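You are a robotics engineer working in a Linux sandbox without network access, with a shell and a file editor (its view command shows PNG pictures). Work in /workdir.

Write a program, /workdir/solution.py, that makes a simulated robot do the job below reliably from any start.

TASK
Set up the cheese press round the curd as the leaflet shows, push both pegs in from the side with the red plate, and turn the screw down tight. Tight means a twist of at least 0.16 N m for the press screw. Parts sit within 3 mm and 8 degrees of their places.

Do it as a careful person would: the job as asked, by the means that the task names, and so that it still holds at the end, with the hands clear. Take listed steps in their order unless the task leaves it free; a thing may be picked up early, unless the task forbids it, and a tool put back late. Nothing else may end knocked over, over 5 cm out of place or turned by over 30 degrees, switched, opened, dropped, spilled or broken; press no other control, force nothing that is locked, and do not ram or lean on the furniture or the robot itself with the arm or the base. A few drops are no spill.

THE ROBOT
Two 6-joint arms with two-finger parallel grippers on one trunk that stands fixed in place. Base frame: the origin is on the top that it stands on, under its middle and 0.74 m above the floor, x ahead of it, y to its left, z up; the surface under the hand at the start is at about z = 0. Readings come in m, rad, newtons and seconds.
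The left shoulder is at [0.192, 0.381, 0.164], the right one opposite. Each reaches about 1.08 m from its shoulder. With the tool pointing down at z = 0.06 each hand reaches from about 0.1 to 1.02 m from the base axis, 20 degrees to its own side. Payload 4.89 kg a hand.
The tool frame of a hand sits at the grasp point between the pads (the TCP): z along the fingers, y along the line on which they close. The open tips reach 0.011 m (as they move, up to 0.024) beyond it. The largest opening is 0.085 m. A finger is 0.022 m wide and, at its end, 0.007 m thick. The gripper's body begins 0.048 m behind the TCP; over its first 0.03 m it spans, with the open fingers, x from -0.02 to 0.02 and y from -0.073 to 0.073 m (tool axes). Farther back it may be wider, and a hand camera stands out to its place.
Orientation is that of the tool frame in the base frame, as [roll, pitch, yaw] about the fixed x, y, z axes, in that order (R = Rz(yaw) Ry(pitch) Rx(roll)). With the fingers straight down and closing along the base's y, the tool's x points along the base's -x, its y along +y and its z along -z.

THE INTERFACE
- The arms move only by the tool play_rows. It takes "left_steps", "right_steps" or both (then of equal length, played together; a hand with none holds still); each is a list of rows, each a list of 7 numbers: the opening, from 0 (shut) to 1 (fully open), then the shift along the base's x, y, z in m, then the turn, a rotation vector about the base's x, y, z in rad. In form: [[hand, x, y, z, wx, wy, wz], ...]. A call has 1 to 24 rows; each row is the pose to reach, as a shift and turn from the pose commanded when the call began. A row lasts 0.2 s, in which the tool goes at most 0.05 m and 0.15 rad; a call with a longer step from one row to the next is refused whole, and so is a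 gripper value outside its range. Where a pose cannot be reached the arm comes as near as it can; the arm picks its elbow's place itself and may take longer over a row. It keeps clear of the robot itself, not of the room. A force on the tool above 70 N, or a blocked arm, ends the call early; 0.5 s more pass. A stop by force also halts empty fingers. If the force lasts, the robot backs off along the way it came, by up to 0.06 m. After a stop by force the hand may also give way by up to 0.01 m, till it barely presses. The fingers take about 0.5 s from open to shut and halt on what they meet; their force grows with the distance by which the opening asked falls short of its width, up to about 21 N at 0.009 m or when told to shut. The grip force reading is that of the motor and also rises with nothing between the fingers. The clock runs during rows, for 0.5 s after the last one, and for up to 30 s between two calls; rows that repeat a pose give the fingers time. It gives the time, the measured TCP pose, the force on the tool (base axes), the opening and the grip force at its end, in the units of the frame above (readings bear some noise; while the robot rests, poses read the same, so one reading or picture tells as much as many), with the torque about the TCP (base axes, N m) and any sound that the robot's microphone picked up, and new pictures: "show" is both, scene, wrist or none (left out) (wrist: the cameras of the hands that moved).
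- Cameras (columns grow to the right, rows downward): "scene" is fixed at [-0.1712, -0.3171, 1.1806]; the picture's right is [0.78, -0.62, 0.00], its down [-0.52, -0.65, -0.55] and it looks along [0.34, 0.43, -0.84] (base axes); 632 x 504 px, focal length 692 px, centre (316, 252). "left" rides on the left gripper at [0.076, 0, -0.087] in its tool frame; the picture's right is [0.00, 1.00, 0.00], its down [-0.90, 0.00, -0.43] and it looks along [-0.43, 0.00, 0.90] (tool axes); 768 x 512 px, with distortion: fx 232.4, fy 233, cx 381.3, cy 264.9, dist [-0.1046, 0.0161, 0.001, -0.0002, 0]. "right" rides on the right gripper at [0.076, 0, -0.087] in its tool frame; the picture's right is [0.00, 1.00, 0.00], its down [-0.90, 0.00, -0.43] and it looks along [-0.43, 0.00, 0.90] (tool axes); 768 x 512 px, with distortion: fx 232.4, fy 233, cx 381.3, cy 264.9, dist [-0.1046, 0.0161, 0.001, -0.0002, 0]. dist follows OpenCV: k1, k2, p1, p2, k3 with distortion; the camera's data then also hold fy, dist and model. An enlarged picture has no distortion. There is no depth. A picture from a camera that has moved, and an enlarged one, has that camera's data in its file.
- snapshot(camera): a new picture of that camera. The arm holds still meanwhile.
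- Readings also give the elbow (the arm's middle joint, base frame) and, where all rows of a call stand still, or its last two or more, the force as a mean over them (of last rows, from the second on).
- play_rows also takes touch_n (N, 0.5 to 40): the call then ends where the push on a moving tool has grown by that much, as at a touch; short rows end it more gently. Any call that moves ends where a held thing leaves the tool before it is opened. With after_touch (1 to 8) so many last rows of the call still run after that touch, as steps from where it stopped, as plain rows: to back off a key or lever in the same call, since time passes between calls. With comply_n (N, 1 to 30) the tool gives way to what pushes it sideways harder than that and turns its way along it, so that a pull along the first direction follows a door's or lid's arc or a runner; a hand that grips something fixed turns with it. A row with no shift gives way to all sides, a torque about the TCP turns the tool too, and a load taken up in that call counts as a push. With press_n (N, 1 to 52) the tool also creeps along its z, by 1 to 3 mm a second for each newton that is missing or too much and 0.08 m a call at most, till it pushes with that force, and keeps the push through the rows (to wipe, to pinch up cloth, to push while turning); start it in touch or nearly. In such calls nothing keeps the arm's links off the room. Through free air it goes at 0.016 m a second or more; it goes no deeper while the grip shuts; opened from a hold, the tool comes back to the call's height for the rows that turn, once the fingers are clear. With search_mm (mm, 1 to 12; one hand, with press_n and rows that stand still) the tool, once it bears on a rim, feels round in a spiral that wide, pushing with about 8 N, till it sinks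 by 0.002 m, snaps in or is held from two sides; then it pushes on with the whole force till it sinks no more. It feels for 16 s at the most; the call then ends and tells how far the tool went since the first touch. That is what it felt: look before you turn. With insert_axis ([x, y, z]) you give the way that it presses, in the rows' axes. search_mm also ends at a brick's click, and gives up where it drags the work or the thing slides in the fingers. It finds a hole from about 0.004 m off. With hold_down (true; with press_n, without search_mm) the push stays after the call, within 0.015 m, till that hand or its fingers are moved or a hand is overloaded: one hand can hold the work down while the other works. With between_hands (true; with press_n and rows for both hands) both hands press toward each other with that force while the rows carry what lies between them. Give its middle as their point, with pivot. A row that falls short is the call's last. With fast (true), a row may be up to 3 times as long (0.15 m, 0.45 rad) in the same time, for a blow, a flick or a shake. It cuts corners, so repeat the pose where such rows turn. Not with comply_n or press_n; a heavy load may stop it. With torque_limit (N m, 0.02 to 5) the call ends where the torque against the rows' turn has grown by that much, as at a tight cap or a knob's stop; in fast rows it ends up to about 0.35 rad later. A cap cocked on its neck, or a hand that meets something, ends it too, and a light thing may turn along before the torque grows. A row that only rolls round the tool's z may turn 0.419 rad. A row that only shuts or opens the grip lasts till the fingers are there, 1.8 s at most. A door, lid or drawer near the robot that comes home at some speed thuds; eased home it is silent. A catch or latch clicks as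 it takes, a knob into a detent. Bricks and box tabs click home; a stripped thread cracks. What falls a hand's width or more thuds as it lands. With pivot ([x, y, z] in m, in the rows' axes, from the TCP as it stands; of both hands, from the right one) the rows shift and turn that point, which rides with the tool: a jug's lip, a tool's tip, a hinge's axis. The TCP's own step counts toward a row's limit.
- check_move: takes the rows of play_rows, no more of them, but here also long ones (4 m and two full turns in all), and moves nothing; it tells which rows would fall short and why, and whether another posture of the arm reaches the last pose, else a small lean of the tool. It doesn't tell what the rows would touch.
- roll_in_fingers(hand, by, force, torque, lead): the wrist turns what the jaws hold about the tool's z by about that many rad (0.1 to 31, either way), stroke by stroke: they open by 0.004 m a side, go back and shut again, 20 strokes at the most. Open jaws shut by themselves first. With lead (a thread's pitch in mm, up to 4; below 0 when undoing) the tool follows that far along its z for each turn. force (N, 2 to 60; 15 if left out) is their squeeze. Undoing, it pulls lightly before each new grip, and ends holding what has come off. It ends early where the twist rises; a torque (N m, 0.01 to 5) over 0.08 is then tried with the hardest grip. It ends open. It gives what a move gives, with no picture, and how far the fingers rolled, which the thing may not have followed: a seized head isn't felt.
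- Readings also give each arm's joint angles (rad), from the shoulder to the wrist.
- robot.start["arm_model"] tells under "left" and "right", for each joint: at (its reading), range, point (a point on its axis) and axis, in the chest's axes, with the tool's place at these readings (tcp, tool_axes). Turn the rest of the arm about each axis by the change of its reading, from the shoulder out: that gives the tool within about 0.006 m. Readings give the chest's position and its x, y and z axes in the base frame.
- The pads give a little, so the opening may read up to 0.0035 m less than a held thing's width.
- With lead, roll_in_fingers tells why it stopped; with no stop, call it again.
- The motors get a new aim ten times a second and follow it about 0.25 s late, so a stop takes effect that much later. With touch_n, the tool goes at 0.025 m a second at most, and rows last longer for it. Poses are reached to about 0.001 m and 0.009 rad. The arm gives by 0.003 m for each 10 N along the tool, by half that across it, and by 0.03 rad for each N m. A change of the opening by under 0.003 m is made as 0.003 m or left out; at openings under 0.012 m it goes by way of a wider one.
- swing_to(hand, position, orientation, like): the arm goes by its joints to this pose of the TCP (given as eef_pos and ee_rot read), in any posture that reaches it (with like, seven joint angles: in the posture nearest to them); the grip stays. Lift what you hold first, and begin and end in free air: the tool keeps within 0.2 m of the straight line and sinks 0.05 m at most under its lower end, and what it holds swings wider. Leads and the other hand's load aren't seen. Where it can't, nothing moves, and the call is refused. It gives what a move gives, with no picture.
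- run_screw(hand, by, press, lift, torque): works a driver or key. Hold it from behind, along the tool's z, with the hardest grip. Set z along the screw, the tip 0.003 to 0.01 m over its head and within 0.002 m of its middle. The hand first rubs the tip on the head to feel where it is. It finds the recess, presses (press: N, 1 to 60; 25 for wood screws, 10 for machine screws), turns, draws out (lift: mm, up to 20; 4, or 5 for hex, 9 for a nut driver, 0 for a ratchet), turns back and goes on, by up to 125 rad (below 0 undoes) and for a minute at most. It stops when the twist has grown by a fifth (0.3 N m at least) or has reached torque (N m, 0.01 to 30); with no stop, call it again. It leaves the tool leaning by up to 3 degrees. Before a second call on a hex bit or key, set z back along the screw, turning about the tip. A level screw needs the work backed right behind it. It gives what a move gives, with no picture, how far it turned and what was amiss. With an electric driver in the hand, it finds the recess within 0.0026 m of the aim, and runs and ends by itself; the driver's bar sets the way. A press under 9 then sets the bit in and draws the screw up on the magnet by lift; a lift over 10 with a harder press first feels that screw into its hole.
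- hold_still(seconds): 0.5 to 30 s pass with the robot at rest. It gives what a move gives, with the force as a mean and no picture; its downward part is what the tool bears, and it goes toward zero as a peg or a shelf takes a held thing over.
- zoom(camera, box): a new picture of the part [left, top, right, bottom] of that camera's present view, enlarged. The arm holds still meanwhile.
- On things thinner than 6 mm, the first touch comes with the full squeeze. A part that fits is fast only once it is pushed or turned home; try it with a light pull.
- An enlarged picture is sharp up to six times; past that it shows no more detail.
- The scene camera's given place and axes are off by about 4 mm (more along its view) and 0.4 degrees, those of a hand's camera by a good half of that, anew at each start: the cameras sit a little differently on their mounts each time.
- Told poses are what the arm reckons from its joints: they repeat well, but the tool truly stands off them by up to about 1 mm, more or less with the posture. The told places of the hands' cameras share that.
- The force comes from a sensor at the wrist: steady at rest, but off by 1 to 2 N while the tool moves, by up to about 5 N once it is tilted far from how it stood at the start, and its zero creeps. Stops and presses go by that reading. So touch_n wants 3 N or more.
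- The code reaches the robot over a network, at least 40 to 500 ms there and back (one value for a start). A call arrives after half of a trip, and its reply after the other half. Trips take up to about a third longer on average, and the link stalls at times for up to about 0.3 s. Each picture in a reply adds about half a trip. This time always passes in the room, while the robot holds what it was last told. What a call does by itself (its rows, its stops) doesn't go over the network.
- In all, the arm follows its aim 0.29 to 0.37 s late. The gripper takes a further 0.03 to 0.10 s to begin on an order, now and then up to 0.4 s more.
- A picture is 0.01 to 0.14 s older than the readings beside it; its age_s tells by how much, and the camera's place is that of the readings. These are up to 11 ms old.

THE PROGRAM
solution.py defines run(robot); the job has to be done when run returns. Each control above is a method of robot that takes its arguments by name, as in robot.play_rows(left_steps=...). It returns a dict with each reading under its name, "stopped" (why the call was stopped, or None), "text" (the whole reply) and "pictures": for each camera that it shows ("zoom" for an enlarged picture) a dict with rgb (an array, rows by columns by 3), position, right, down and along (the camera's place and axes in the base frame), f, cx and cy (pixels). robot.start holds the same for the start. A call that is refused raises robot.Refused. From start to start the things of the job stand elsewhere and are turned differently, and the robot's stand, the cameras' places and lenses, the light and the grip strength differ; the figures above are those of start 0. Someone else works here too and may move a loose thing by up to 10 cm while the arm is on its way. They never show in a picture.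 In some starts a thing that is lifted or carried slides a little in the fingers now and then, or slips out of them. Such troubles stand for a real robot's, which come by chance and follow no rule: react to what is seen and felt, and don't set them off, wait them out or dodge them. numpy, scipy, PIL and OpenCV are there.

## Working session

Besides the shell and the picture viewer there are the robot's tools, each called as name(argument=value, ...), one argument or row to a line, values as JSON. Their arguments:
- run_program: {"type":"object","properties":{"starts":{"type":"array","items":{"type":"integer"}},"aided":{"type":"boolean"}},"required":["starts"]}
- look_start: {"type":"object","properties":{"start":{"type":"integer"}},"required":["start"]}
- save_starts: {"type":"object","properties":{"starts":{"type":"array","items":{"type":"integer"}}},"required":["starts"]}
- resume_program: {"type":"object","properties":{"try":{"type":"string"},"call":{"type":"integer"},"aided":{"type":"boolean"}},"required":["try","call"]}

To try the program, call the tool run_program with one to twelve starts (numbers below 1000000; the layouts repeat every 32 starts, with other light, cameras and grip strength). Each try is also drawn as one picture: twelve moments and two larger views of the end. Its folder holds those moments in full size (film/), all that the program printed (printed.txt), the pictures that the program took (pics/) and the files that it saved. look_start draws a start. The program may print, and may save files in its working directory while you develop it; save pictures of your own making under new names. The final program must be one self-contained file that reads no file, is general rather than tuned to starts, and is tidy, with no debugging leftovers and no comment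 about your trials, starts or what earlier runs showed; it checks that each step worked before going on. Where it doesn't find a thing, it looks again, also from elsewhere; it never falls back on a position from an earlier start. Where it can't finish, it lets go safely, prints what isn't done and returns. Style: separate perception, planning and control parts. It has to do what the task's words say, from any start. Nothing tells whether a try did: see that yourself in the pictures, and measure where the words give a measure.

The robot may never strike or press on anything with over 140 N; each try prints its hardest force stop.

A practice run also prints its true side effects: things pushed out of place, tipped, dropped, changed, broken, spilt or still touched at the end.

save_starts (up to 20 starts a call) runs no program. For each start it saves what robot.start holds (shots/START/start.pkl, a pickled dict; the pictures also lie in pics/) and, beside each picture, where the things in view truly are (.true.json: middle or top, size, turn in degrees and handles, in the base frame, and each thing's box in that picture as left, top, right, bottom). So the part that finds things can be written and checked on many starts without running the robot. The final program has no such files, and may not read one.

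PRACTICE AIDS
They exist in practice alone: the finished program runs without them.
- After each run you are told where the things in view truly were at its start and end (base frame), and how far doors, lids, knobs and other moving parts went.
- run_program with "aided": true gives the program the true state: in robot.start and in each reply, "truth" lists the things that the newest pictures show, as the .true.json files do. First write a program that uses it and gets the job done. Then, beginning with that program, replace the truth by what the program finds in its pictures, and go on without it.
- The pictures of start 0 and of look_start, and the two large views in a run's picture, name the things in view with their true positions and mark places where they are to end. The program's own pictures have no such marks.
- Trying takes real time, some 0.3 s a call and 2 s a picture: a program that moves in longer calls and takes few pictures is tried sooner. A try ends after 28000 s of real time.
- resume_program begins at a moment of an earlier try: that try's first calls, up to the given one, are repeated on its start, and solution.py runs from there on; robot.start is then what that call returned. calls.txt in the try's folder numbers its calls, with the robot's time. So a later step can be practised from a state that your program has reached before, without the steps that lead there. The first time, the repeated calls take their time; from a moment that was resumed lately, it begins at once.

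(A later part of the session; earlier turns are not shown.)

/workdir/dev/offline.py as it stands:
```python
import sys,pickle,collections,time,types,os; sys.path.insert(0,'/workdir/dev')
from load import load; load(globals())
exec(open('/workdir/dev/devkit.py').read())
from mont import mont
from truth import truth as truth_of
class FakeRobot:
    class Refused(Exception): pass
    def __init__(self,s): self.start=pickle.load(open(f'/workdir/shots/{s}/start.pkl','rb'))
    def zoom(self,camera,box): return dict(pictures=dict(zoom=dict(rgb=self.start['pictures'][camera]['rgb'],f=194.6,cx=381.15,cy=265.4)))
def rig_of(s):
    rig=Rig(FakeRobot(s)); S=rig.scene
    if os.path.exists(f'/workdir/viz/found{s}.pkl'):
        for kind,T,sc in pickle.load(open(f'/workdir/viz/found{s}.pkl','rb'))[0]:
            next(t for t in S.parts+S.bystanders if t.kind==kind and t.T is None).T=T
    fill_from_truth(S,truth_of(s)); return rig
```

```bash
cd /workdir; awk -F'[][ ]' '$2>=400 && $2<=480' runs/043_start102/log.txt | cut -c1-200 | head -70; sed -n 1,30p runs/043_start102/calls.txt | cut -c1-250; ls runs/043_start102/pics | head -60 | tr '\n' ' '
```

```text
[400 951s c4]     refit holder 0.69 v4 d[0.2 0.  0. ] r2 e[ 0.8 -0.7  0.2]
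[400 951s c22] == peg None
[400 951s c40] == peg None
[401 983s c41]     grip gap 0.0 f31.0
[403 988s c41]     refit peg 0.96 v1 d[-0.6  0.6 -0.7] r8 e[-0.3  0.6 -0.3]
[405 990s c42]     refit peg 0.93 v1 d[ 0.1 -0.1  0.3] r0 e[-0.2  0.5  0.1]
[407 996s c42]     go touch 5 -> False off[ 0.4  0.2 -0.3] F[-0.6 -0.4  1.1] gap 0.0
[408 1001s c42]   SHORT [ -0.8   4.8 -11.1] [ 0.25 -0.07  2.68  2.6   1.16  0.2 ]
[409 1004s c42] TROUBLE the right arm could not go all the way
[409 1004s c58] == peg None
[409 1004s c74] == peg None
[410 1035s c75]     grip gap 0.0 f30.8
[412 1040s c76]     refit peg 0.95 v1 d[-0.9  2.   0.5] r35 e[-0.1 -0.6  0.5]
[414 1042s c76]     refit peg 0.95 v1 d[0.2 0.1 0.1] r1 e[ 0.1 -0.5  0.6]
[416 1047s c76]     go touch 5 -> False off[-0.2 -0.4  0. ] F[-1.1 -0.2  0.4] gap 0.0
[417 1053s c76]   SHORT [ -2.    5.6 -12.2] [ 0.26 -0.07  2.67  2.57  1.16 -1.41]
[418 1055s c76] TROUBLE the right arm could not go all the way
[418 1055s c92] == peg None
[418 1055s c108] == peg None
[421 1094s c110]     grip gap 0.0 f35.4
[424 1104s c110]     refit peg 0.96 v1 d[-5.5 -2.  -0.2] r134 e[-0.4 -0.5  1.4]
[424 1104s c110] TROUBLE no way was found to take the peg where it lay
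[424 1104s c110] -- look_again [ 0.38  -0.119  0.007]
[437 1144s c130] == peg None
[437 1144s c146] == peg None
[440 1184s c149]     grip gap 0.0 f35.0
[443 1193s c149]     refit peg 0.96 v1 d[-0.7 -0.4 -1.5] r18 e[-0.2 -0.4  0.5]
[445 1196s c149]     refit peg 0.96 v1 d[ 0.2 -0.3 -0.1] r5 e[-0.  -0.7  0.5]
[447 1201s c149]     go touch 5 -> False off[ 0.1 -0.3 -0.2] F[-0.4 -1.3  1.4] gap 0.0
[450 1212s c149] TROUBLE no way was found to take the peg where it lay
[450 1212s c149] -- look_again [ 0.22  -0.108  0.006]
[461 1239s c152]     refit peg 0.00 v4 d[0. 0. 0.] r0 e[-158.6   10.1    0.5]
[461 1239s c153]     refit rest 0.62 v3 d[-0.4  0.3 -0.3] r10 e[ 0.5 -0.4 -0.2]
[461 1239s c154] |     found | peg 0.95 [ 0.38 -0.12]
[461 1239s c169] == peg None
[461 1239s c185] == peg None
[462 1271s c186]     grip gap 0.0 f30.8
[464 1276s c186]     refit peg 0.95 v1 d[-0.6 -0.2  1. ] r6 e[0.4 0.4 0.9]
[466 1278s c186]     refit peg 0.92 v1 d[-0.3  0.1  0.2] r1 e[0.2 0.5 1.2]
[468 1284s c186]     go touch 5 -> False off[-0.1 -0.3 -0.3] F[ 0.6 -0.2  0.7] gap 0.0
[469 1288s c186]   SHORT [ -1.1   2.8 -13.8] [0.25 0.24 2.26 2.47 1.35 0.34]
[470 1290s c186] TROUBLE the right arm could not go all the way
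[470 1290s c202] == peg None
[470 1290s c217] == peg None
[471 1322s c218]     grip gap 0.0 f30.9
[473 1326s c219]     refit peg 0.95 v1 d[-0.3  0.  -0.1] r12 e[-0.1  0.6  1.1]
[475 1328s c219]     refit peg 0.94 v1 d[ 0.2 -0.4  0.2] r3 e[0.1 0.1 1.3]
[477 1334s c219]     go touch 5 -> False off[ 0.4 -0.6 -0.3] F[-0.4 -1.   0.8] gap 0.0
[478 1338s c219]   SHORT [ -1.6   5.7 -11.1] [ 0.14  0.24  2.32  2.54  1.15 -1.37]
[479 1340s c219] TROUBLE the right arm could not go all the way
[479 1340s c234] == peg None
[479 1340s c251] == peg None
[480 1372s c252]     grip gap 0.0 f31.0
1 0.2 s zoom
2 0.9 s zoom
3 6.4 s play_rows
4 6.8 s zoom
5 9.0 s play_rows
6 9.4 s zoom
7 15.1 s play_rows
8 15.5 s zoom
9 17.8 s play_rows
10 18.2 s zoom
11 31.4 s play_rows
12 37.4 s play_rows
13 39.6 s play_rows
14 40.0 s zoom
15 42.5 s play_rows
16 42.9 s zoom
17 45.4 s play_rows
18 45.9 s zoom
19 48.6 s play_rows
20 49.0 s zoom
21 52.2 s play_rows
22 52.7 s zoom
23 55.4 s play_rows
24 55.8 s zoom
25 58.5 s play_rows
26 58.9 s zoom
27 62.1 s play_rows
28 65.4 s play_rows
29 65.9 s zoom
30 68.5 s play_rows
1025_zoom.json 1025_zoom.png 1026_zoom.json 1026_zoom.png 1028_zoom.json 1028_zoom.png 1030_zoom.json 1030_zoom.png 1034_zoom.json 1034_zoom.png 1037_zoom.json 1037_zoom.png 1045_zoom.json 1045_zoom.png 435_zoom.json 435_zoom.png 439_zoom.json 439_zoom.png 444_zoom.json 444_zoom.png 446_zoom.json 446_zoom.png 448_zoom.json 448_zoom.png 452_zoom.json 452_zoom.png 454_zoom.json 454_zoom.png 461_zoom.json 461_zoom.png 464_zoom.json 464_zoom.png 475_zoom.json 475_zoom.png 480_zoom.json 480_zoom.png 484_zoom.json 484_zoom.png 486_zoom.json 486_zoom.png 488_zoom.json 488_zoom.png 495_zoom.json 495_zoom.png 497_zoom.json 497_zoom.png 507_zoom.json 507_zoom.png 509_zoom.json 509_zoom.png 511_zoom.json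 511_zoom.png 513_zoom.json 513_zoom.png 517_zoom.json 517_zoom.png 519_zoom.json 519_zoom.png 526_zoom.json 526_zoom.png 
```

```bash
cd /workdir; cat dev/replay.py; cat src/54_grasps.py; sed -n 1,133p src/24_parts.py
```

```text
# load a spied run: R=Run('024_start7'); R.at(n) -> (rig, view) for the look made at call n
exec(open('/workdir/dev/offline.py').read())
import glob, json
class Run:
    def __init__(self,name):
        self.dir='/workdir/runs/'+name; self.looks=[]
        with open(self.dir+'/looks.pkl','rb') as f:
            while True:
                try: self.looks.append(pickle.load(f))
                except EOFError: break
        pics=sorted(glob.glob(self.dir+'/pics/*_zoom.png'),key=lambda p:int(os.path.basename(p).split('_')[0]))[2*(int(name[:3])<29):]
        for l,p in zip(self.looks,pics): l['pic']=p
        self.by={l['n']:l for l in self.looks}
        s=int(name.split('start')[1].split('_')[0]); self.rig=Rig(FakeRobot(s if s<20 else 0)); self.cks=sorted(glob.glob(self.dir+'/ck*.pkl'))
    def restore(self,ck):
        rig=self.rig; S=rig.scene; things=S.parts+S.bystanders; S.left_edge=ck['edge']; rig.state.update(ck['state'])
        for t,v in zip(things,ck['things']): t.T,t.held,t.fitted,t.side=v
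        for a,c in zip(rig.arms,ck['arms']):
            a.camera.correction=c['corr']; a.camera.calibrated=c.get('cal',True); a.aim=c['aim']; a.opening=c['opening']; a.camera.samples=[np.tile(c['table'],(5,1))]
            a.load=c['load'] and Load(things[c['load'][0]],c['load'][1])
        if ck.get('heights') is not None: S.set_clutter(ck["heights"], [])
        return rig
    def ck(self,n): return self.restore(pickle.load(open(f'{self.dir}/ck{n:04d}.pkl','rb')))
    def view(self,n):
        l=self.by[n]; self.restore(l); self.arm=arm=next(a for a in self.rig.arms if a.name==l['arm']); K=l['lens']
        self.truth=l['truth']
        v=arm.view(dict(rgb=cv2.imread(l['pic'])[...,::-1],f=K[0,0],cx=K[0,2]+0.5,cy=K[1,2]+0.5)); v.tints; return v
    def views(self,*ns): return [self.view(n) for n in ns]
    def between(self,a,b): return [n for n in self.by if a<=n<=b]
    def err(self,kind,T):
        c=[np.array(t['centre'])-apply(T,BODIES[kind].middle) for t in self.truth if ALL.get(t['name'])==kind]
        return np.round(-min(c,key=np.linalg.norm)*1000,1) if c else None
mm=lambda v: np.round(np.asarray(v)*1000,1)
# ======================================================================================
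# Planning: grasps
# ======================================================================================

Grasp = namedtuple("Grasp", "T width gap cost")
Grasp.__doc__ = "The tool's pose in the part's frame, the width held, the gap on the way in, and a penalty."


def pinch(tip, approach, closing, width, cost):
    """Grasps with the finger tips at a point, with more or less play; lengths in millimetres."""
    T = frame(MM * np.asarray(tip, float) - finger_reach(width * MM) * approach, approach, np.cross(closing, approach))
    gaps = {min((width + 2 * play) * MM, FULL_GAP): extra for play, extra in ((2, 1.5), (3.5, 0.5), (9, 0.0))}
    return [Grasp(T, width * MM, gap, cost + extra) for gap, extra in gaps.items()]


def leaning(lowest, depth, width, tilts, closing=Y, up=Z, offset=0.0, cost=0.0):
    """Grasps across the line along `up`, leaning from it by the given degrees; the pads stay above `lowest`.

    A positive lean brings the camera's side of the hand down."""
    across, found = np.cross(closing, up), []
    for tilt in np.radians(tilts):
        approach = np.sin(tilt) * across - np.cos(tilt) * up
        tip = (offset + depth * np.sin(tilt)) * across + (lowest + 11 * abs(np.sin(tilt))) * up
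        found += pinch(tip, approach, closing, width, cost + abs(tilt))
    return found


def through(height, depth, width, tilts, cost):
    """Grasps across a round part, at any lean from its axis, whose pads are centred on the axis at a height."""
    approaches = [np.sin(tilt) * X - np.cos(tilt) * Z for tilt in np.radians(tilts)]
    return [grasp for approach in approaches for grasp in pinch(height * Z + depth * approach, approach, Y, width, cost)]


def both_ways(grasps):
    return grasps + [grasp._replace(T=grasp.T @ turn(Z, np.pi)) for grasp in grasps]


def grasp_catalogue(kind):
    slight, wide = (0, -20, 20), (0, -20, 20, -45, 45, -65, 65)
    if kind == "dish":
        wall = unit([0, 7.6, 22])
        return both_ways([grasp for t in np.radians([0, -15, 15, -30, 30]) for grasp in pinch(
            np.array([0, 52.4, 11.5]) + 11 * abs(np.sin(t)) * wall, np.sin(t) * X - np.cos(t) * wall, np.cross(wall, X), 4.7, abs(t))])
    if kind == "drainer":
        return leaning(10, 4, 75.5, (0,)) + leaning(8.5, 4, 75.5, (-7, 7), cost=0.2) + leaning(7, 5, 75.5, (-15, 15, -30, 30), cost=0.6)
    if kind == "post":
        return [grasp for closing, tenon, shank in ((Y, 20, 30), (X, 18, 28)) for grasp in
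                leaning(153, 18, tenon, slight + (-40, 40), closing)
                + leaning(104, 9, shank, (-45, 45, -60, 60, -80, 80), closing, cost=0.3)
                + leaning(76, 9, shank, (-60, 60, -80, 80), closing, cost=0.6)]
    if kind == "beam":
        return [grasp for lowest, offset in itertools.product((4, 13), (0, -35, 35)) for grasp in
                leaning(lowest, 8, 36, slight + (-40, 40), offset=offset, cost=abs(offset) / 70 + (lowest - 4) / 20)
                ] + leaning(24.3, 0, 28, (0,), cost=3.0) + both_ways(
                    [grasp for offset in (-40, 40) for grasp in pinch([offset, 1, 11.75], -Y, Z, 23.5, 3.0)])
    if kind == "peg":
        heads = [grasp for tilt, offset in ((0, 57), (-20, 55.5), (-40, 52), (20, 57), (40, 55)) for grasp in
                 leaning(-5, 5, 15.6, (tilt,), X, Y, offset)]
        heads += [g._replace(T=tipped(roll, Z) @ g.T) for roll in (-7.5, 7.5) for tilt, offset in ((0, 57), (-30, 50.5))
                  for g in leaning(-3.8, 5, 15.6, (tilt,), X, Y, offset, cost=0.8)] + leaning(-2.4, 5, 15.6, (0,), X, Y, 55, cost=2.5)
        heads += [grasp for offset in (30, 19) for grasp in leaning(-2.5, 3, 7.6, (0, -25, 25, -45, 45), X, Y, offset, cost=2.0)]
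        level = rests_of(kind)[1][:3, :3]
        ends = both_ways([g._replace(T=shift(PEG_LENGTH / 2 * Z) @ g.T) for offset in (0, -6.5, 6.5) for g in leaning(
            -5.2, 0, PEG_LENGTH / MM, (0,), level[1], level[2], offset, 3.0 + abs(offset) / 10)])
        return [g._replace(T=g.T @ turn(Z, np.pi)) for g in heads] + [g._replace(cost=g.cost + 0.8) for g in heads] + ends
    if kind == "screw":
        knobs = [grasp for tilt, cost in ((0, 0), (45, 0), (30, 0.3), (60, 0.2), (75, 0.4), (-75, 0.8))
                 for grasp in through(80, 8, 51.8, (tilt,), cost)]
        return knobs + both_ways(through(46.5, 7, 11.8, (90,), 1.0) + through(33, 5, 11.8, (90,), 1.4)
                                 + through(43, 4, 11.8, (120, 135), 1.8) + pinch([-12, 0, 79.6], X, Z, 17, 2.0))
    if kind == "curd":
        return [grasp for tilt in (0, -6, 6, -12, 12, -30) for grasp in leaning(15.5, 4, 56, (tilt,), cost=abs(tilt) / 10)
                ] + through(19, 8, 56, (-45, 45), 3.0)
    if kind == "hoop":
        return leaning(24, 12, 66.8, wide)
    if kind == "follower":
        return leaning(13, 8, 22, wide) + both_ways(through(5, 9, 58.8, (85, 100, 160), 2.5))
    return leaning(5, 8, 39.6, wide) + through(11, 5, 39.6, (-135, 135), 2.0)


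@lru_cache(None)
def grasps_for(kind):
    """The grasps in which nothing of the hand but its fingers touches the part, the plainest first."""
    def fits(grasp):
        spheres = hand_spheres(round(grasp.width / MM))
        spheres = spheres[spheres[:, 4] > 2 * MM]
        return (BODIES[kind].depth(apply(grasp.T, spheres[:, :3])) > spheres[:, 3] + 1.5 * MM).all()

    return sorted(filter(fits, grasp_catalogue(kind)), key=lambda grasp: grasp.cost)
# ======================================================================================
# The kit: each part's shape in millimetres, with z up as it stands in the finished press
# ======================================================================================


def profile(colour, *vertices, **options):
    return Lathe([tuple(MM * v for v in vertex) for vertex in vertices], colour, **options)


def plank(half_x, half_y, low, high, colour="wood", x=0.0, y=0.0, radius=0.0, bevel=None, place=None):
    return Block(MM * np.array([x - half_x, y - half_y, low]), MM * np.array([x + half_x, y + half_y, high]),
                 colour, MM * radius, bevel and tuple(MM * v for v in bevel), place)


def tipped(degrees, axis=X):
    return turn(axis, np.radians(degrees))


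BASE_TOP, POST_SPAN = 0.036, 0.088
POST_FOOT, POST_SHOULDER, POST_HOLE = 0.024, 0.143, 0.171
BEAM_SIDE, PEG_SHAFT, PEG_LENGTH = 0.018, 0.0452, 0.0612
SCREW_KNOB, SCREW_PITCH = 0.08, 1.75 * MM
CURD_WIDTH = 0.056

# The drainer's floor mirrors the lamps, so it is given no colour.
BODIES = {
    "base": Body([plank(118, 68, 0, 36, radius=3), plank(40, 0.4, 6, 30, "red", y=-68),
                  profile("wood", (52, 36), (56.8, 36), (56, 40.8), (53.4, 40.8), (52, 38))],
                 [plank(9, 10.1, 11, 36, x=x) for x in (-88, 88)]),
    "dish": Body([profile("steel", (0, 0), (50, 0), (58, 24), (55.8, 24), (48.6, 3.8), (42, 3.8), (41.2, 7.9),
                          (39.8, 7.9), (38.8, 3.8), (0, 3.8))]),
    "drainer": Body([profile("blue", (34.1, 0), (38, 0), (38, 18), (35.3, 18), (34.1, 16), (34.1, 5)),
                     profile(None, (0, 0), (36, 0), (36, 5), (0, 5))]),
    "curd": Body([profile("cream", (0, 0), (28, 0, 3.9), (28, 36, 3.9), (0, 36))]),
    "hoop": Body([profile("white", (29.8, 0), (33.4, 0), (33.4, 51.8, 0.8), (29.8, 51.8))]),
    "follower": Body([profile("blue", (0, 0), (29.4, 0), (29.4, 10), (11, 10), (11, 30.5), (9.6, 33), (0, 33))]),
    "block": Body([profile("brown", (0, 11.7), (11.5, 11.7), (12, 0), (20, 0), (19.7, 24, 2.5), (0, 24)),
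                   profile("brass", (0, 24), (11, 24), (11, 25.6), (0, 25.6))]),
    "post": Body([plank(14, 15, 24, 143, radius=2), plank(8.7, 9.8, 0, 24), plank(9, 10, 143, 191, bevel=(1.9, 2.4))],
                 [profile(None, (0, -10), (4.1, -10), (4.1, 10), (0, 10), place=shift(POST_HOLE * Z) @ tipped(90))]),
    "beam": Body([plank(112, 18, 0, 23.5, radius=2),
                  profile("brass", (6.4, 23.5), (14, 23.5), (14, 28.2), (7.8, 28.2), (6.4, 26.2))],
                 [plank(9.3, 10.3, 0, 23.5, x=x) for x in (-88, 88)]
                 + [profile(None, (0, -1), (6.3, -1), (6.3, 30), (0, 30))]),
    "peg": Body([profile("red", (0, 0), (2.35, 0), (3.82, 4.5), (3.82, 45.2), (7.82, 45.2), (7.82, 58.4, 1), (6.6, 61.2),
                         (0, 61.2))], spacing=1.5 * MM),
    "screw": Body([profile("steel", (0, 0), (4.85, 0), (4.85, 2.4), (5.6, 3.3), (5.6, 60.5), (0, 60.5), roughness=1.8),
                   profile("black", (0, 60.5), (9.7, 60.5), (9.7, 68.5), (20, 71.9), (0, 71.9)),
                   Star(25.55 * MM, 71.9 * MM, 88.1 * MM, 4 * MM, 6, 2.15 * MM, "black")], spacing=2 * MM),
    "leaflet": Body([plank(210, 152, -1, 0, "paper", y=152, place=shift(-0.0965 * Y) @ tipped(60.6)),
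                     plank(210, 73, 0, 80, None, y=23), plank(210, 42, 80, 160, None, y=38),
                     plank(210, 12, 160, 230, None, y=47)], spacing=10 * MM),
    "holder": Body([plank(88, 32, 0, 34, "brown", radius=2)], spacing=5 * MM),
    "rest": Body([plank(34, 30, 0, 5, "brown"), plank(34, 14, 5, 14, "brown", y=10)]),
    "saucer": Body([profile("green", (0, 0), (44, 0), (45.5, 8), (0, 8))]),
}

KIT = ("base", "dish", "drainer", "curd", "hoop", "follower", "block", "post", "post", "beam", "peg", "peg", "screw")
BYSTANDERS = ("leaflet", "leaflet", "holder", "rest", "saucer")

# How many equal turns about z leave a thing the same; the others are round.
FOLDS = {"base": 1, "post": 2, "beam": 2, "leaflet": 1, "holder": 2, "rest": 1}
REVERSIBLE = ("curd", "hoop")

# The ways in which a thing can rest besides upright.
TOPPLED = {"curd": [tipped(90)], "hoop": [tipped(90)], "block": [tipped(90), tipped(180)],
           "follower": [tipped(132), tipped(180)], "post": [tipped(90), tipped(90, Y)], "beam": [tipped(90)],
           "peg": [tipped(83.7), tipped(180)], "screw": [tipped(75.3), tipped(180)]}


@lru_cache(None)
def skin_of(kind):
    """Points on a thing's outside, with their normals and colours."""
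    body = BODIES[kind]
    return body.skin(np.clip(body.radius / 14, 2 * MM, 20 * MM))


def lowest_point(kind, T):
    body = BODIES[kind]
    ridges = body.ridges
    return (apply(T, ridges.point)[:, 2] - ridges.radius).min()


def set_down(kind, R, floor=0.0):
    """The pose of a thing so turned, with its middle over the origin and its lowest point on a floor."""
    T = R @ shift(-BODIES[kind].middle)
    return shift((floor - lowest_point(kind, T)) * Z) @ T


@lru_cache(None)
def rests_of(kind):
    """The poses in which a thing rests on the bare table."""
    return [set_down(kind, R) for R in [np.eye(4)] + TOPPLED.get(kind, [])]


@lru_cache(None)
def perches_of(kind):
    """Poses, roughly, in which a thing that has fallen may lie on other things or lean against them."""
    if kind not in KIT[1:]:
        return []
    turns = [np.eye(4)] + TOPPLED.get(kind, [])
    slopes = [tipped(slope, Y if kind == "beam" else X) @ R for slope in (-50, -32, -15, 15, 32, 50) for R in turns[:3]]
    return ([set_down(kind, R, floor) for floor in (0.018, 0.038, 0.06, 0.085) for R in turns]
            + [set_down(kind, R, floor) for floor in (0.0, 0.036) for R in slopes])


def levelled(kind, T):
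    """The pose nearest to T, about the same middle, in which a thing would rest on a level surface."""
    up = T[2, :3]
    if kind in FOLDS:
        ups = np.vstack([np.eye(3), -np.eye(3)])
    else:
        heights = {sign * rest[2, 2] for rest in rests_of(kind) for sign in ((1, -1) if kind in REVERSIBLE else (1,))}
        ups = np.array([np.append(np.sqrt(1 - min(z * z, 1)) * unit(up[:2] + 1e-9), z) for z in heights])
    return T @ turn_about(BODIES[kind].middle, swing(ups[np.argmax(ups @ up)], up))


def leans(kind, T):
    """Whether a thing stands otherwise than it would on a level surface."""
    return not close_to(T, levelled(kind, T), np.inf, 0.05)


def symmetries(kind):
    """The turns that leave a thing the same."""
    count = FOLDS.get(kind, 24)
    turns = [turn(Z, 2 * np.pi * k / count) for k in range(count)]
    if kind in REVERSIBLE:
        turns += [T @ turn_about(BODIES[kind].middle, np.pi * X) for T in turns]
    return np.array(turns)


def corners_of(body, T):
    return apply(T, list(itertools.product(*zip(body.low, body.high))))
```

View /workdir/runs/043_start102/film.png

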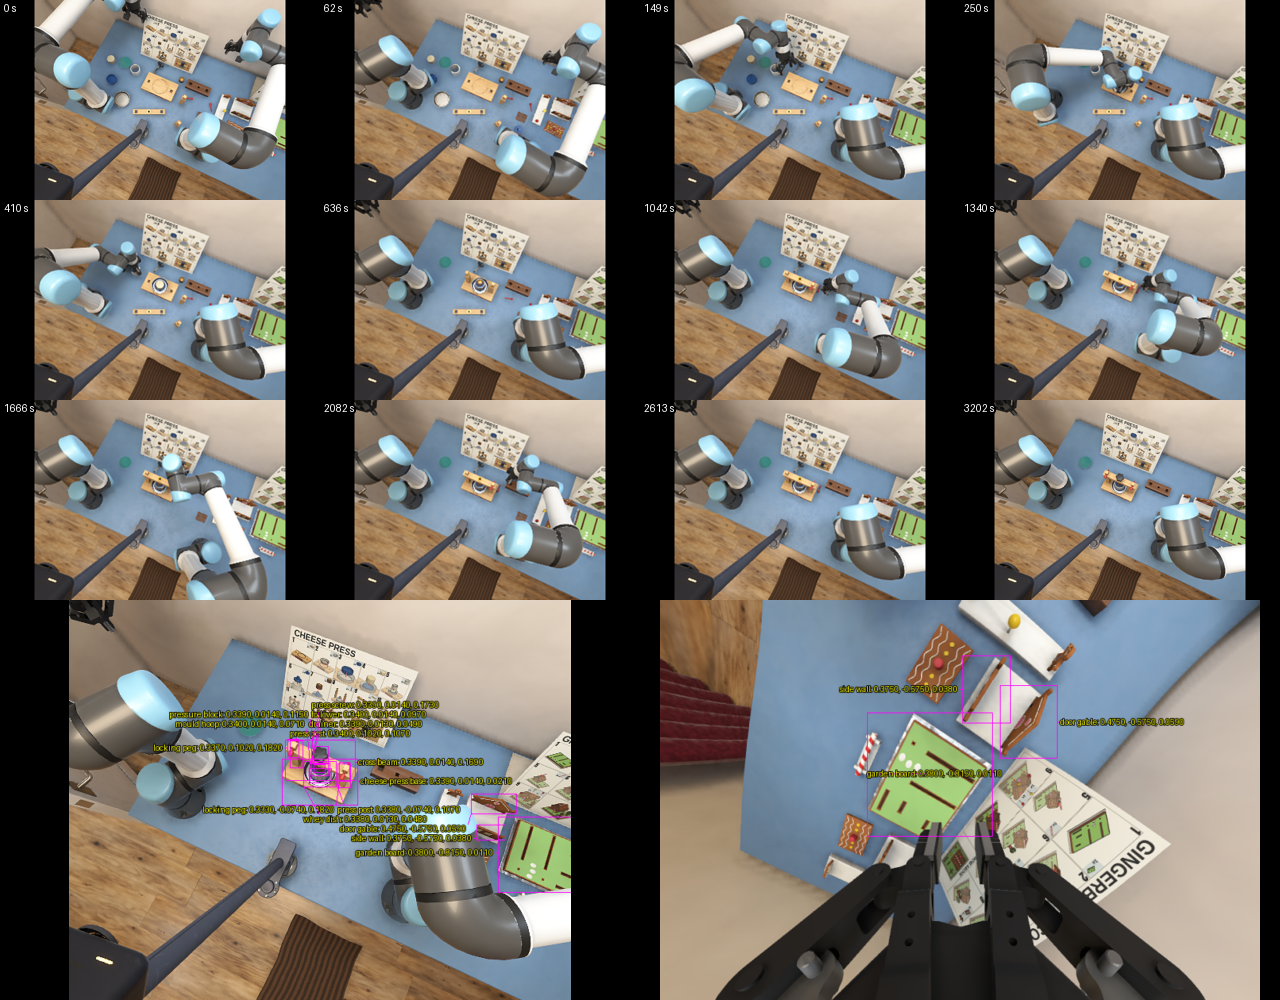

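```bash
cd /workdir; cat src/22_robot_shapes.py src/52_routes.py src/10_geometry.py
```

```text
# ======================================================================================
# The robot's own shape
# ======================================================================================

FULL_GAP, PAD_GIVE = 0.0853, 1.3 * MM
CAMERA_MOUNT = frame((0.0756, 0, -0.087), (-0.4307, 0, 0.9025), Y)
TOOL_DOWN = frame((0, 0, 0), -Z, -X)

# The robot may stop an arm that comes nearer than this to its own shoulder and column, a column's foot, or the other arm.
OWN_BERTH, FOOT_BERTH, OTHER_BERTH, LEAST_BERTH = 0.028, 0.042, 0.034, 0.005


def finger_reach(gap):
    """How far the finger tips stand beyond the tool's origin at an opening."""
    return 0.011 - 0.044 + np.sqrt(0.0575 ** 2 - (0.037 - (FULL_GAP - gap) / 2) ** 2)


def bar(a, b, width, thickness):
    """A link of the gripper, between two points (y, z) of the tool frame."""
    a, b = np.array([0, *a]), np.array([0, *b])
    half = np.array([width, thickness, thickness]) / 2
    return Block(-half, half + np.linalg.norm(b - a) * Z, radius=0.45 * thickness, place=frame(a, b - a, X))


def finger_pads(gap):
    y, tip = gap / 2, finger_reach(gap)
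    return [Block((-0.011, y, tip - 0.038), (0.011, y + 0.0073, tip), place=turn(Z, a)) for a in (0, np.pi)]


@lru_cache(None)
def gripper_body(gap_mm):
    """The gripper in the tool frame, for an opening in whole millimetres."""
    gap = gap_mm * MM
    y, tip, shut = gap / 2, finger_reach(gap), 1 - gap / FULL_GAP
    solids = finger_pads(gap)
    elbow = (0.063 - 0.012 * shut ** 1.5, -0.088 + 0.024 * shut)
    for a in (0, np.pi):
        solids.append(Block((-0.008, y + 0.007, tip - 0.045), (0.008, y + 0.0138, tip - 0.0065), place=turn(Z, a)))
    for s in (-1, 1):
        inner, outer = (s * (y + 0.0075), tip - 0.043), (s * (y + 0.026), tip - 0.051)
        solids += [bar(inner, (s * 0.013, -0.078), 0.036, 0.012), bar(inner, outer, 0.026, 0.012),
                   bar(outer, (s * elbow[0], elbow[1]), 0.027, 0.013)]
    solids += [Block((-0.017, -0.022, -0.075), (0.017, 0.022, -0.049)),
               Block((-0.02, -0.05, -0.095), (0.02, 0.05, -0.066), radius=0.012)]
    return Body(solids)


def spheres_in(block):
    """Spheres (x, y, z, radius) that fill a block."""
    radius = block.half.min()
    ticks = [np.linspace(lo + radius, hi - radius, int(np.ceil((hi - lo - 2 * radius) / (1.9 * radius) - 0.01)) + 1)
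             for lo, hi in zip(block.low, block.high)]
    centres = apply(block.place, list(itertools.product(*ticks)))
    return np.column_stack([centres, np.full(len(centres), radius)])


@lru_cache(None)
def hand_spheres(gap_mm):
    """Rows of (x, y, z, radius, margin) that stand for the gripper and its camera."""
    solids = gripper_body(gap_mm).solids
    corners = np.vstack([pad.corners() for pad in solids[:2]])
    groups = [(np.column_stack([corners, np.zeros(len(corners))]), MM),
              (np.vstack([spheres_in(s) for s in solids[:4]]), 1.2 * MM),
              (np.vstack([spheres_in(s) for s in solids[4:]]), 3 * MM),
              (np.array([[0, 0, -0.105, 0.04], [0, 0, -0.135, 0.043], [-0.042, 0, -0.105, 0.022],
                         [0.05, 0, -0.11, 0.02], [0.082, -0.01, -0.099, 0.024], [0.082, 0.01, -0.099, 0.024]]), 8 * MM)]
    return np.vstack([np.column_stack([rows, np.full(len(rows), margin)]) for rows, margin in groups])


def arm_capsules(kinematics, q):
    """The arm's links as (start, end, radius), from the shoulder to the wrist, for rows of joint angles."""
    c = kinematics.chain(q)
    side, link, elbow, wrist, knuckle = (c[k] for k in ("side", "link", "elbow", "wrist", "knuckle"))
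    base, tool_z = kinematics.base + 0 * side, c["tool"][:, :3, 2]
    offset = kinematics.shoulder_offset * side
    return [(base + 0.05 * side, base + 0.158 * side, 0.062), (base + offset, elbow + offset, 0.052),
            (elbow + 0.02 * side, elbow + 0.155 * side, 0.06), (elbow, wrist, 0.042),
            (wrist - 0.015 * side, wrist + 0.11 * side, 0.042), (knuckle - 0.11 * link, knuckle, 0.042),
            (knuckle - 0.02 * tool_z, knuckle + 0.085 * tool_z, 0.042)]


def stand_capsules(bases):
    """What of the robot never moves: the arms' columns and the camera pole between them."""
    found = [((0, 0, 0), (0, 0, 0.03), 0.05), ((-0.08, 0, 0.075), (0.025, 0, 0.075), 0.035),
             ((-0.01, 0, 0.08), (-0.2, 0, 0.9), 0.025)]
    for base in bases:
        foot = base * [1, 1, 0]
        found += [(foot, foot + 0.016 * Z, 0.078), (foot + 0.054 * Z, foot + 0.056 * Z, 0.062, FOOT_BERTH),
                  (foot + 0.062 * Z, base + 0.015 * Z, 0.062, OWN_BERTH)]
    return [Capsule(*c) for c in found]


class Capsule:
    """A round-ended rod in the base frame; it screens and collides like a body, and arms give it a berth."""

    def __init__(self, start, end, thickness, berth=LEAST_BERTH):
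        self.start, self.span = np.ravel(start).astype(float), np.ravel(end) - np.ravel(start)
        self.thickness, self.berth = thickness, berth
        self.middle = self.start + self.span / 2
        self.radius = np.linalg.norm(self.span) / 2 + thickness

    def depth(self, points, within=None):
        p = points - self.start
        p = p - np.clip(p @ self.span / (self.span @ self.span), 0, 1)[..., None] * self.span
        return np.sqrt(np.einsum("...i,...i", p, p)) - self.thickness
# ======================================================================================
# Planning: clearance and routes
# ======================================================================================

Load = namedtuple("Load", "thing T")

# With less room than this, a pose or route is a last resort.
SCANT = 0.003


def within_berth(free, berth):
    """The room beside a part of the robot; all the berth counts as scant room, for the arm may well be let in there."""
    over, band = free - LEAST_BERTH + SCANT, berth - LEAST_BERTH + SCANT
    return over - np.clip(over, 0, band) * (1 - SCANT / band)


@lru_cache(None)
def load_spheres(kind):
    points = BODIES[kind].skin(7 * MM)[0]
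    points = points[np.linspace(0, len(points) - 1, min(len(points), 140)).astype(int)]
    return np.column_stack([points, np.zeros(len(points)), np.full(len(points), 0.5 * MM)])


class Mover:
    """One arm with a given opening and load, checked against the scene."""

    LINK_SPHERES = (4, 12, 4, 12, 5, 4, 4)
    LINK_MARGINS = np.repeat([0.004, 0.01, 0.012, 0.012, 0.012, 0.012, 0.012], LINK_SPHERES)

    def __init__(self, scene, kinematics, gap, load=None, ignore=(), others=()):
        self.scene, self.kinematics, self.others = scene, kinematics, list(others)
        self.ignore = set(ignore) | ({load.thing} if load else set())
        self.hand = hand_spheres(round(gap / MM))
        self.robot_spheres = sum(self.LINK_SPHERES) + len(self.hand)
        if load:
            carried = load_spheres(load.thing.kind)
            self.hand = np.vstack([self.hand, np.column_stack([apply(load.T, carried[:, :3]), carried[:, 3:]])])

    def spheres(self, q):
        """Centres (pose, sphere, 3), radii and margins of the spheres that stand for arm, hand and load."""
        centres, radii = [], []
        for (start, end, radius), n in zip(arm_capsules(self.kinematics, q), self.LINK_SPHERES):
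            centres.append(start[:, None] + np.linspace(0, 1, n)[:, None] * (end - start)[:, None])
            radii += [radius] * n
        tool = self.kinematics.chain(q)["tool"]
        centres.append(np.einsum("nij,sj->nsi", tool[:, :3, :3], self.hand[:, :3]) + tool[:, None, :3, 3])
        return (np.concatenate(centres, 1), np.append(radii, self.hand[:, 3]),
                np.append(self.LINK_MARGINS, self.hand[:, 4]))

    def room(self, q, floor=1.0):
        """For rows of joint angles: the room left beyond the margins; that over the table counts `floor` times."""
        q = np.atleast_2d(q)
        room = np.full(len(q), -1.0)
        usable = ~np.isnan(q).any(1)
        if not usable.any():
            return room
        centres, radii, margins = self.spheres(q[usable])
        needed = radii + margins
        free = self.scene.distance(centres, needed + 0.03, self.ignore) - needed
        free = np.minimum(free, floor * (centres[..., 2] - needed))
        links = np.cumsum(self.LINK_SPHERES)
        robot = np.arange(len(radii)) < self.robot_spheres

        def beside(spheres, gaps, berth):
            free[:, spheres] = np.minimum(free[:, spheres], within_berth(
                gaps - needed[spheres], np.where(robot[spheres], berth, LEAST_BERTH)))

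        for capsule in self.scene.stand + self.others:
            spheres = slice(0 if capsule in self.others else links[2], None)
            beside(spheres, capsule.depth(centres[:, spheres]), capsule.berth)
        inner, outer = slice(0, links[1]), slice(links[4], None)
        beside(outer, (np.linalg.norm(centres[:, outer, None] - centres[:, None, inner], axis=-1) - radii[inner]).min(2), OWN_BERTH)
        lower_arm, hand = np.r_[links[2] + 3:links[3]:2, links[3]:links[4]], links[6] + np.flatnonzero(self.hand[:, :2].any(1))
        beside(hand, np.linalg.norm(centres[:, hand, None] - centres[:, None, lower_arm], axis=-1).min(2) - radii[links[2]], OWN_BERTH)
        room[usable] = free.min(1)
        return room

    def room_on(self, lines, leeway=0.0):
        """The least room on each line of tool poses; negative also where a joint would have to jump."""
        q = self.kinematics.solve(lines.reshape(-1, 4, 4)).reshape(*lines.shape[:2], 6)
        room = np.where(np.abs(np.diff(q, axis=1, prepend=q[:, :1])).max((1, 2)) < 0.5, 1.0, -1.0)
        for steps in (q[:, :1], q[:, 1:]):
            live = room >= 0
            if live.any() and steps.shape[1]:
                found = self.room(steps[live].reshape(-1, 6), 8).reshape(live.sum(), -1)
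                room[live] = np.minimum(room[live], found.min(1) + leeway)
        return room

    def route(self, start, goal, spare=(0.02, 0.009, SCANT, 0.0), thorough=True):
        """Legs (arrays of joint angles) that lead from one posture to another, low and with room to spare."""
        k = self.kinematics
        end_room = self.room([start, goal])

        def clear(legs, wanted):
            q = np.vstack(legs)
            if np.isnan(q).any():
                return False
            tool = k.chain(q)["tool"][:, :3, 3]
            limit = np.full(len(q), wanted)
            for end, room in zip((0, -1), end_room):
                away = np.linalg.norm(tool - tool[end], axis=1) + 0.1 * np.abs(q - q[end]).max(1)
                limit = np.minimum(limit, min(room, 0.004) - MM + 0.2 * np.maximum(away - 0.03, 0))
            return all((self.room(q[s]) >= limit[s]).all() for s in (slice(3, None, 6), slice(None)))

        def raised(c, high, far=None):
            c = c.copy()
            c[2] = max(c[2], high)
            c[1] = min(c[1] if far is None else far, np.sqrt(max(0.79 ** 2 - c[2] ** 2, 0)))
            return c

        def candidates(a, b):
            heights = min(a[2], b[2]) + np.array([0.04, 0.08, 0.12, 0.16, 0.2, 0.25, 0.3, 0.36])
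            for high in heights:
                yield [a, raised(a, high), raised(b, high), b]
            for high, far in itertools.product(heights[1::2], (0.35, 0.5, 0.22)):
                yield [a, raised(a, high), raised(a, high, far), raised(b, high, far), raised(b, high), b]
            rng = np.random.default_rng(0)
            for _ in range(40 * thorough):
                via = raised(a + rng.uniform(-0.2, 1.2, 6) * (b - a), rng.uniform(0.25, 0.5), rng.uniform(0.2, 0.6))
                yield [a, raised(a, a[2] + rng.uniform(0, 0.25)), via, raised(b, b[2] + rng.uniform(0, 0.25)), b]

        ends = k.to_polar(start), k.to_polar(goal)
        exits = [self.clear_above(end) for end in ends]
        for wanted in spare:
            for corners in itertools.chain([ends], candidates(*exits)):
                corners = [ends[0], *corners, ends[1]]
                legs = [k.sweep(c, d) for c, d in zip(corners, corners[1:]) if np.abs(c - d).max() > 1e-4]
                if not legs or clear(legs, wanted):
                    return legs
        return None

    def clear_above(self, polar):
        """A polar posture itself if the hand can rise from it, or else the nearest one beside it from which it can."""
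        steps = [np.zeros(6)] + [size * np.array([pan, far, 0, 0, 0, 0]) for size in (0.04, 0.08, 0.14)
                                 for pan, far in ((0, 1), (0, -1), (2, 0), (-2, 0), (1.5, 1), (-1.5, 1), (1.5, -1), (-1.5, -1))]
        least = min(self.room(self.kinematics.from_polar(polar[None]))[0], 0.004) - MM
        for step in steps:
            rise = np.array([0, 0, np.clip(0.35 - polar[2], 0, 0.16), 0, 0, 0])
            way = np.vstack([np.linspace(polar, polar + step, 6), np.linspace(polar + step, polar + step + rise, 7)])
            if self.room(self.kinematics.from_polar(way)).min() >= least:
                return polar + step
        return polar
# ======================================================================================
# Geometry: poses are 4 x 4 matrices, lengths are metres
# ======================================================================================

MM = 0.001
X, Y, Z = np.eye(3)
inverse = np.linalg.inv


def unit(v):
    v = np.asarray(v, float)
    return v / np.maximum(np.linalg.norm(v, axis=-1, keepdims=True), 1e-12)


def pose(rotation=None, position=(0.0, 0.0, 0.0)):
    T = np.eye(4)
    if rotation is not None:
        T[:3, :3] = rotation
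    T[:3, 3] = position
    return T


def shift(*v):
    return pose(position=v[0] if len(v) == 1 else v)


def turn(axis, angle=1.0):
    return pose(cv2.Rodrigues(np.asarray(axis, float) * angle)[0])


def turn_about(point, rotvec):
    return shift(point) @ turn(rotvec) @ shift(-np.asarray(point))


def frame(origin, z, x):
    """The pose with this origin and z axis whose x axis lies as near to x as it can."""
    z = unit(z)
    y = np.cross(z, x)
    y = unit(y if np.linalg.norm(y) > 1e-6 else np.cross(z, np.roll(z, 1) + 0.1 * X))
    return pose(np.column_stack([np.cross(y, z), y, z]), origin)


def beyond(*heights):
    """The distance from a corner region, given the heights over its faces; negative inside it."""
    return np.linalg.norm(np.maximum(heights, 0), axis=0) + np.minimum(np.max(heights, 0), 0)


def apply(T, points):
    return np.asarray(points) @ T[:3, :3].T + T[:3, 3]


def rotvec_between(A, B):
    """The turn, in base axes, that takes the orientation of A to that of B."""
    return Rotation.from_matrix(B[:3, :3] @ A[:3, :3].T).as_rotvec()


def angle_between(a, b):
    return float(np.arctan2(np.linalg.norm(np.cross(a, b)), np.dot(a, b)))


def swing(a, b):
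    """The shortest turn that takes direction a to direction b, as a rotation vector."""
    return unit(np.cross(a, b)) * angle_between(a, b)


def distance(A, B):
    return float(np.linalg.norm(A[:3, 3] - B[:3, 3]))


def close_to(A, B, length, angle):
    return distance(A, B) < length and np.linalg.norm(rotvec_between(A, B)) < angle


def blend(A, B, t):
    T = turn(rotvec_between(A, B), t) @ A
    T[:3, 3] = A[:3, 3] + t * (B[:3, 3] - A[:3, 3])
    return T


def line(A, B, step=0.01, angle_step=0.05):
    """Poses along the straight way from A (left out) to B."""
    n = max(1, int(np.ceil(max(distance(A, B) / step, np.linalg.norm(rotvec_between(A, B)) / angle_step))))
    return [blend(A, B, k / n) for k in range(1, n + 1)]


def wrap(angle):
    return (angle + np.pi) % (2 * np.pi) - np.pi
```

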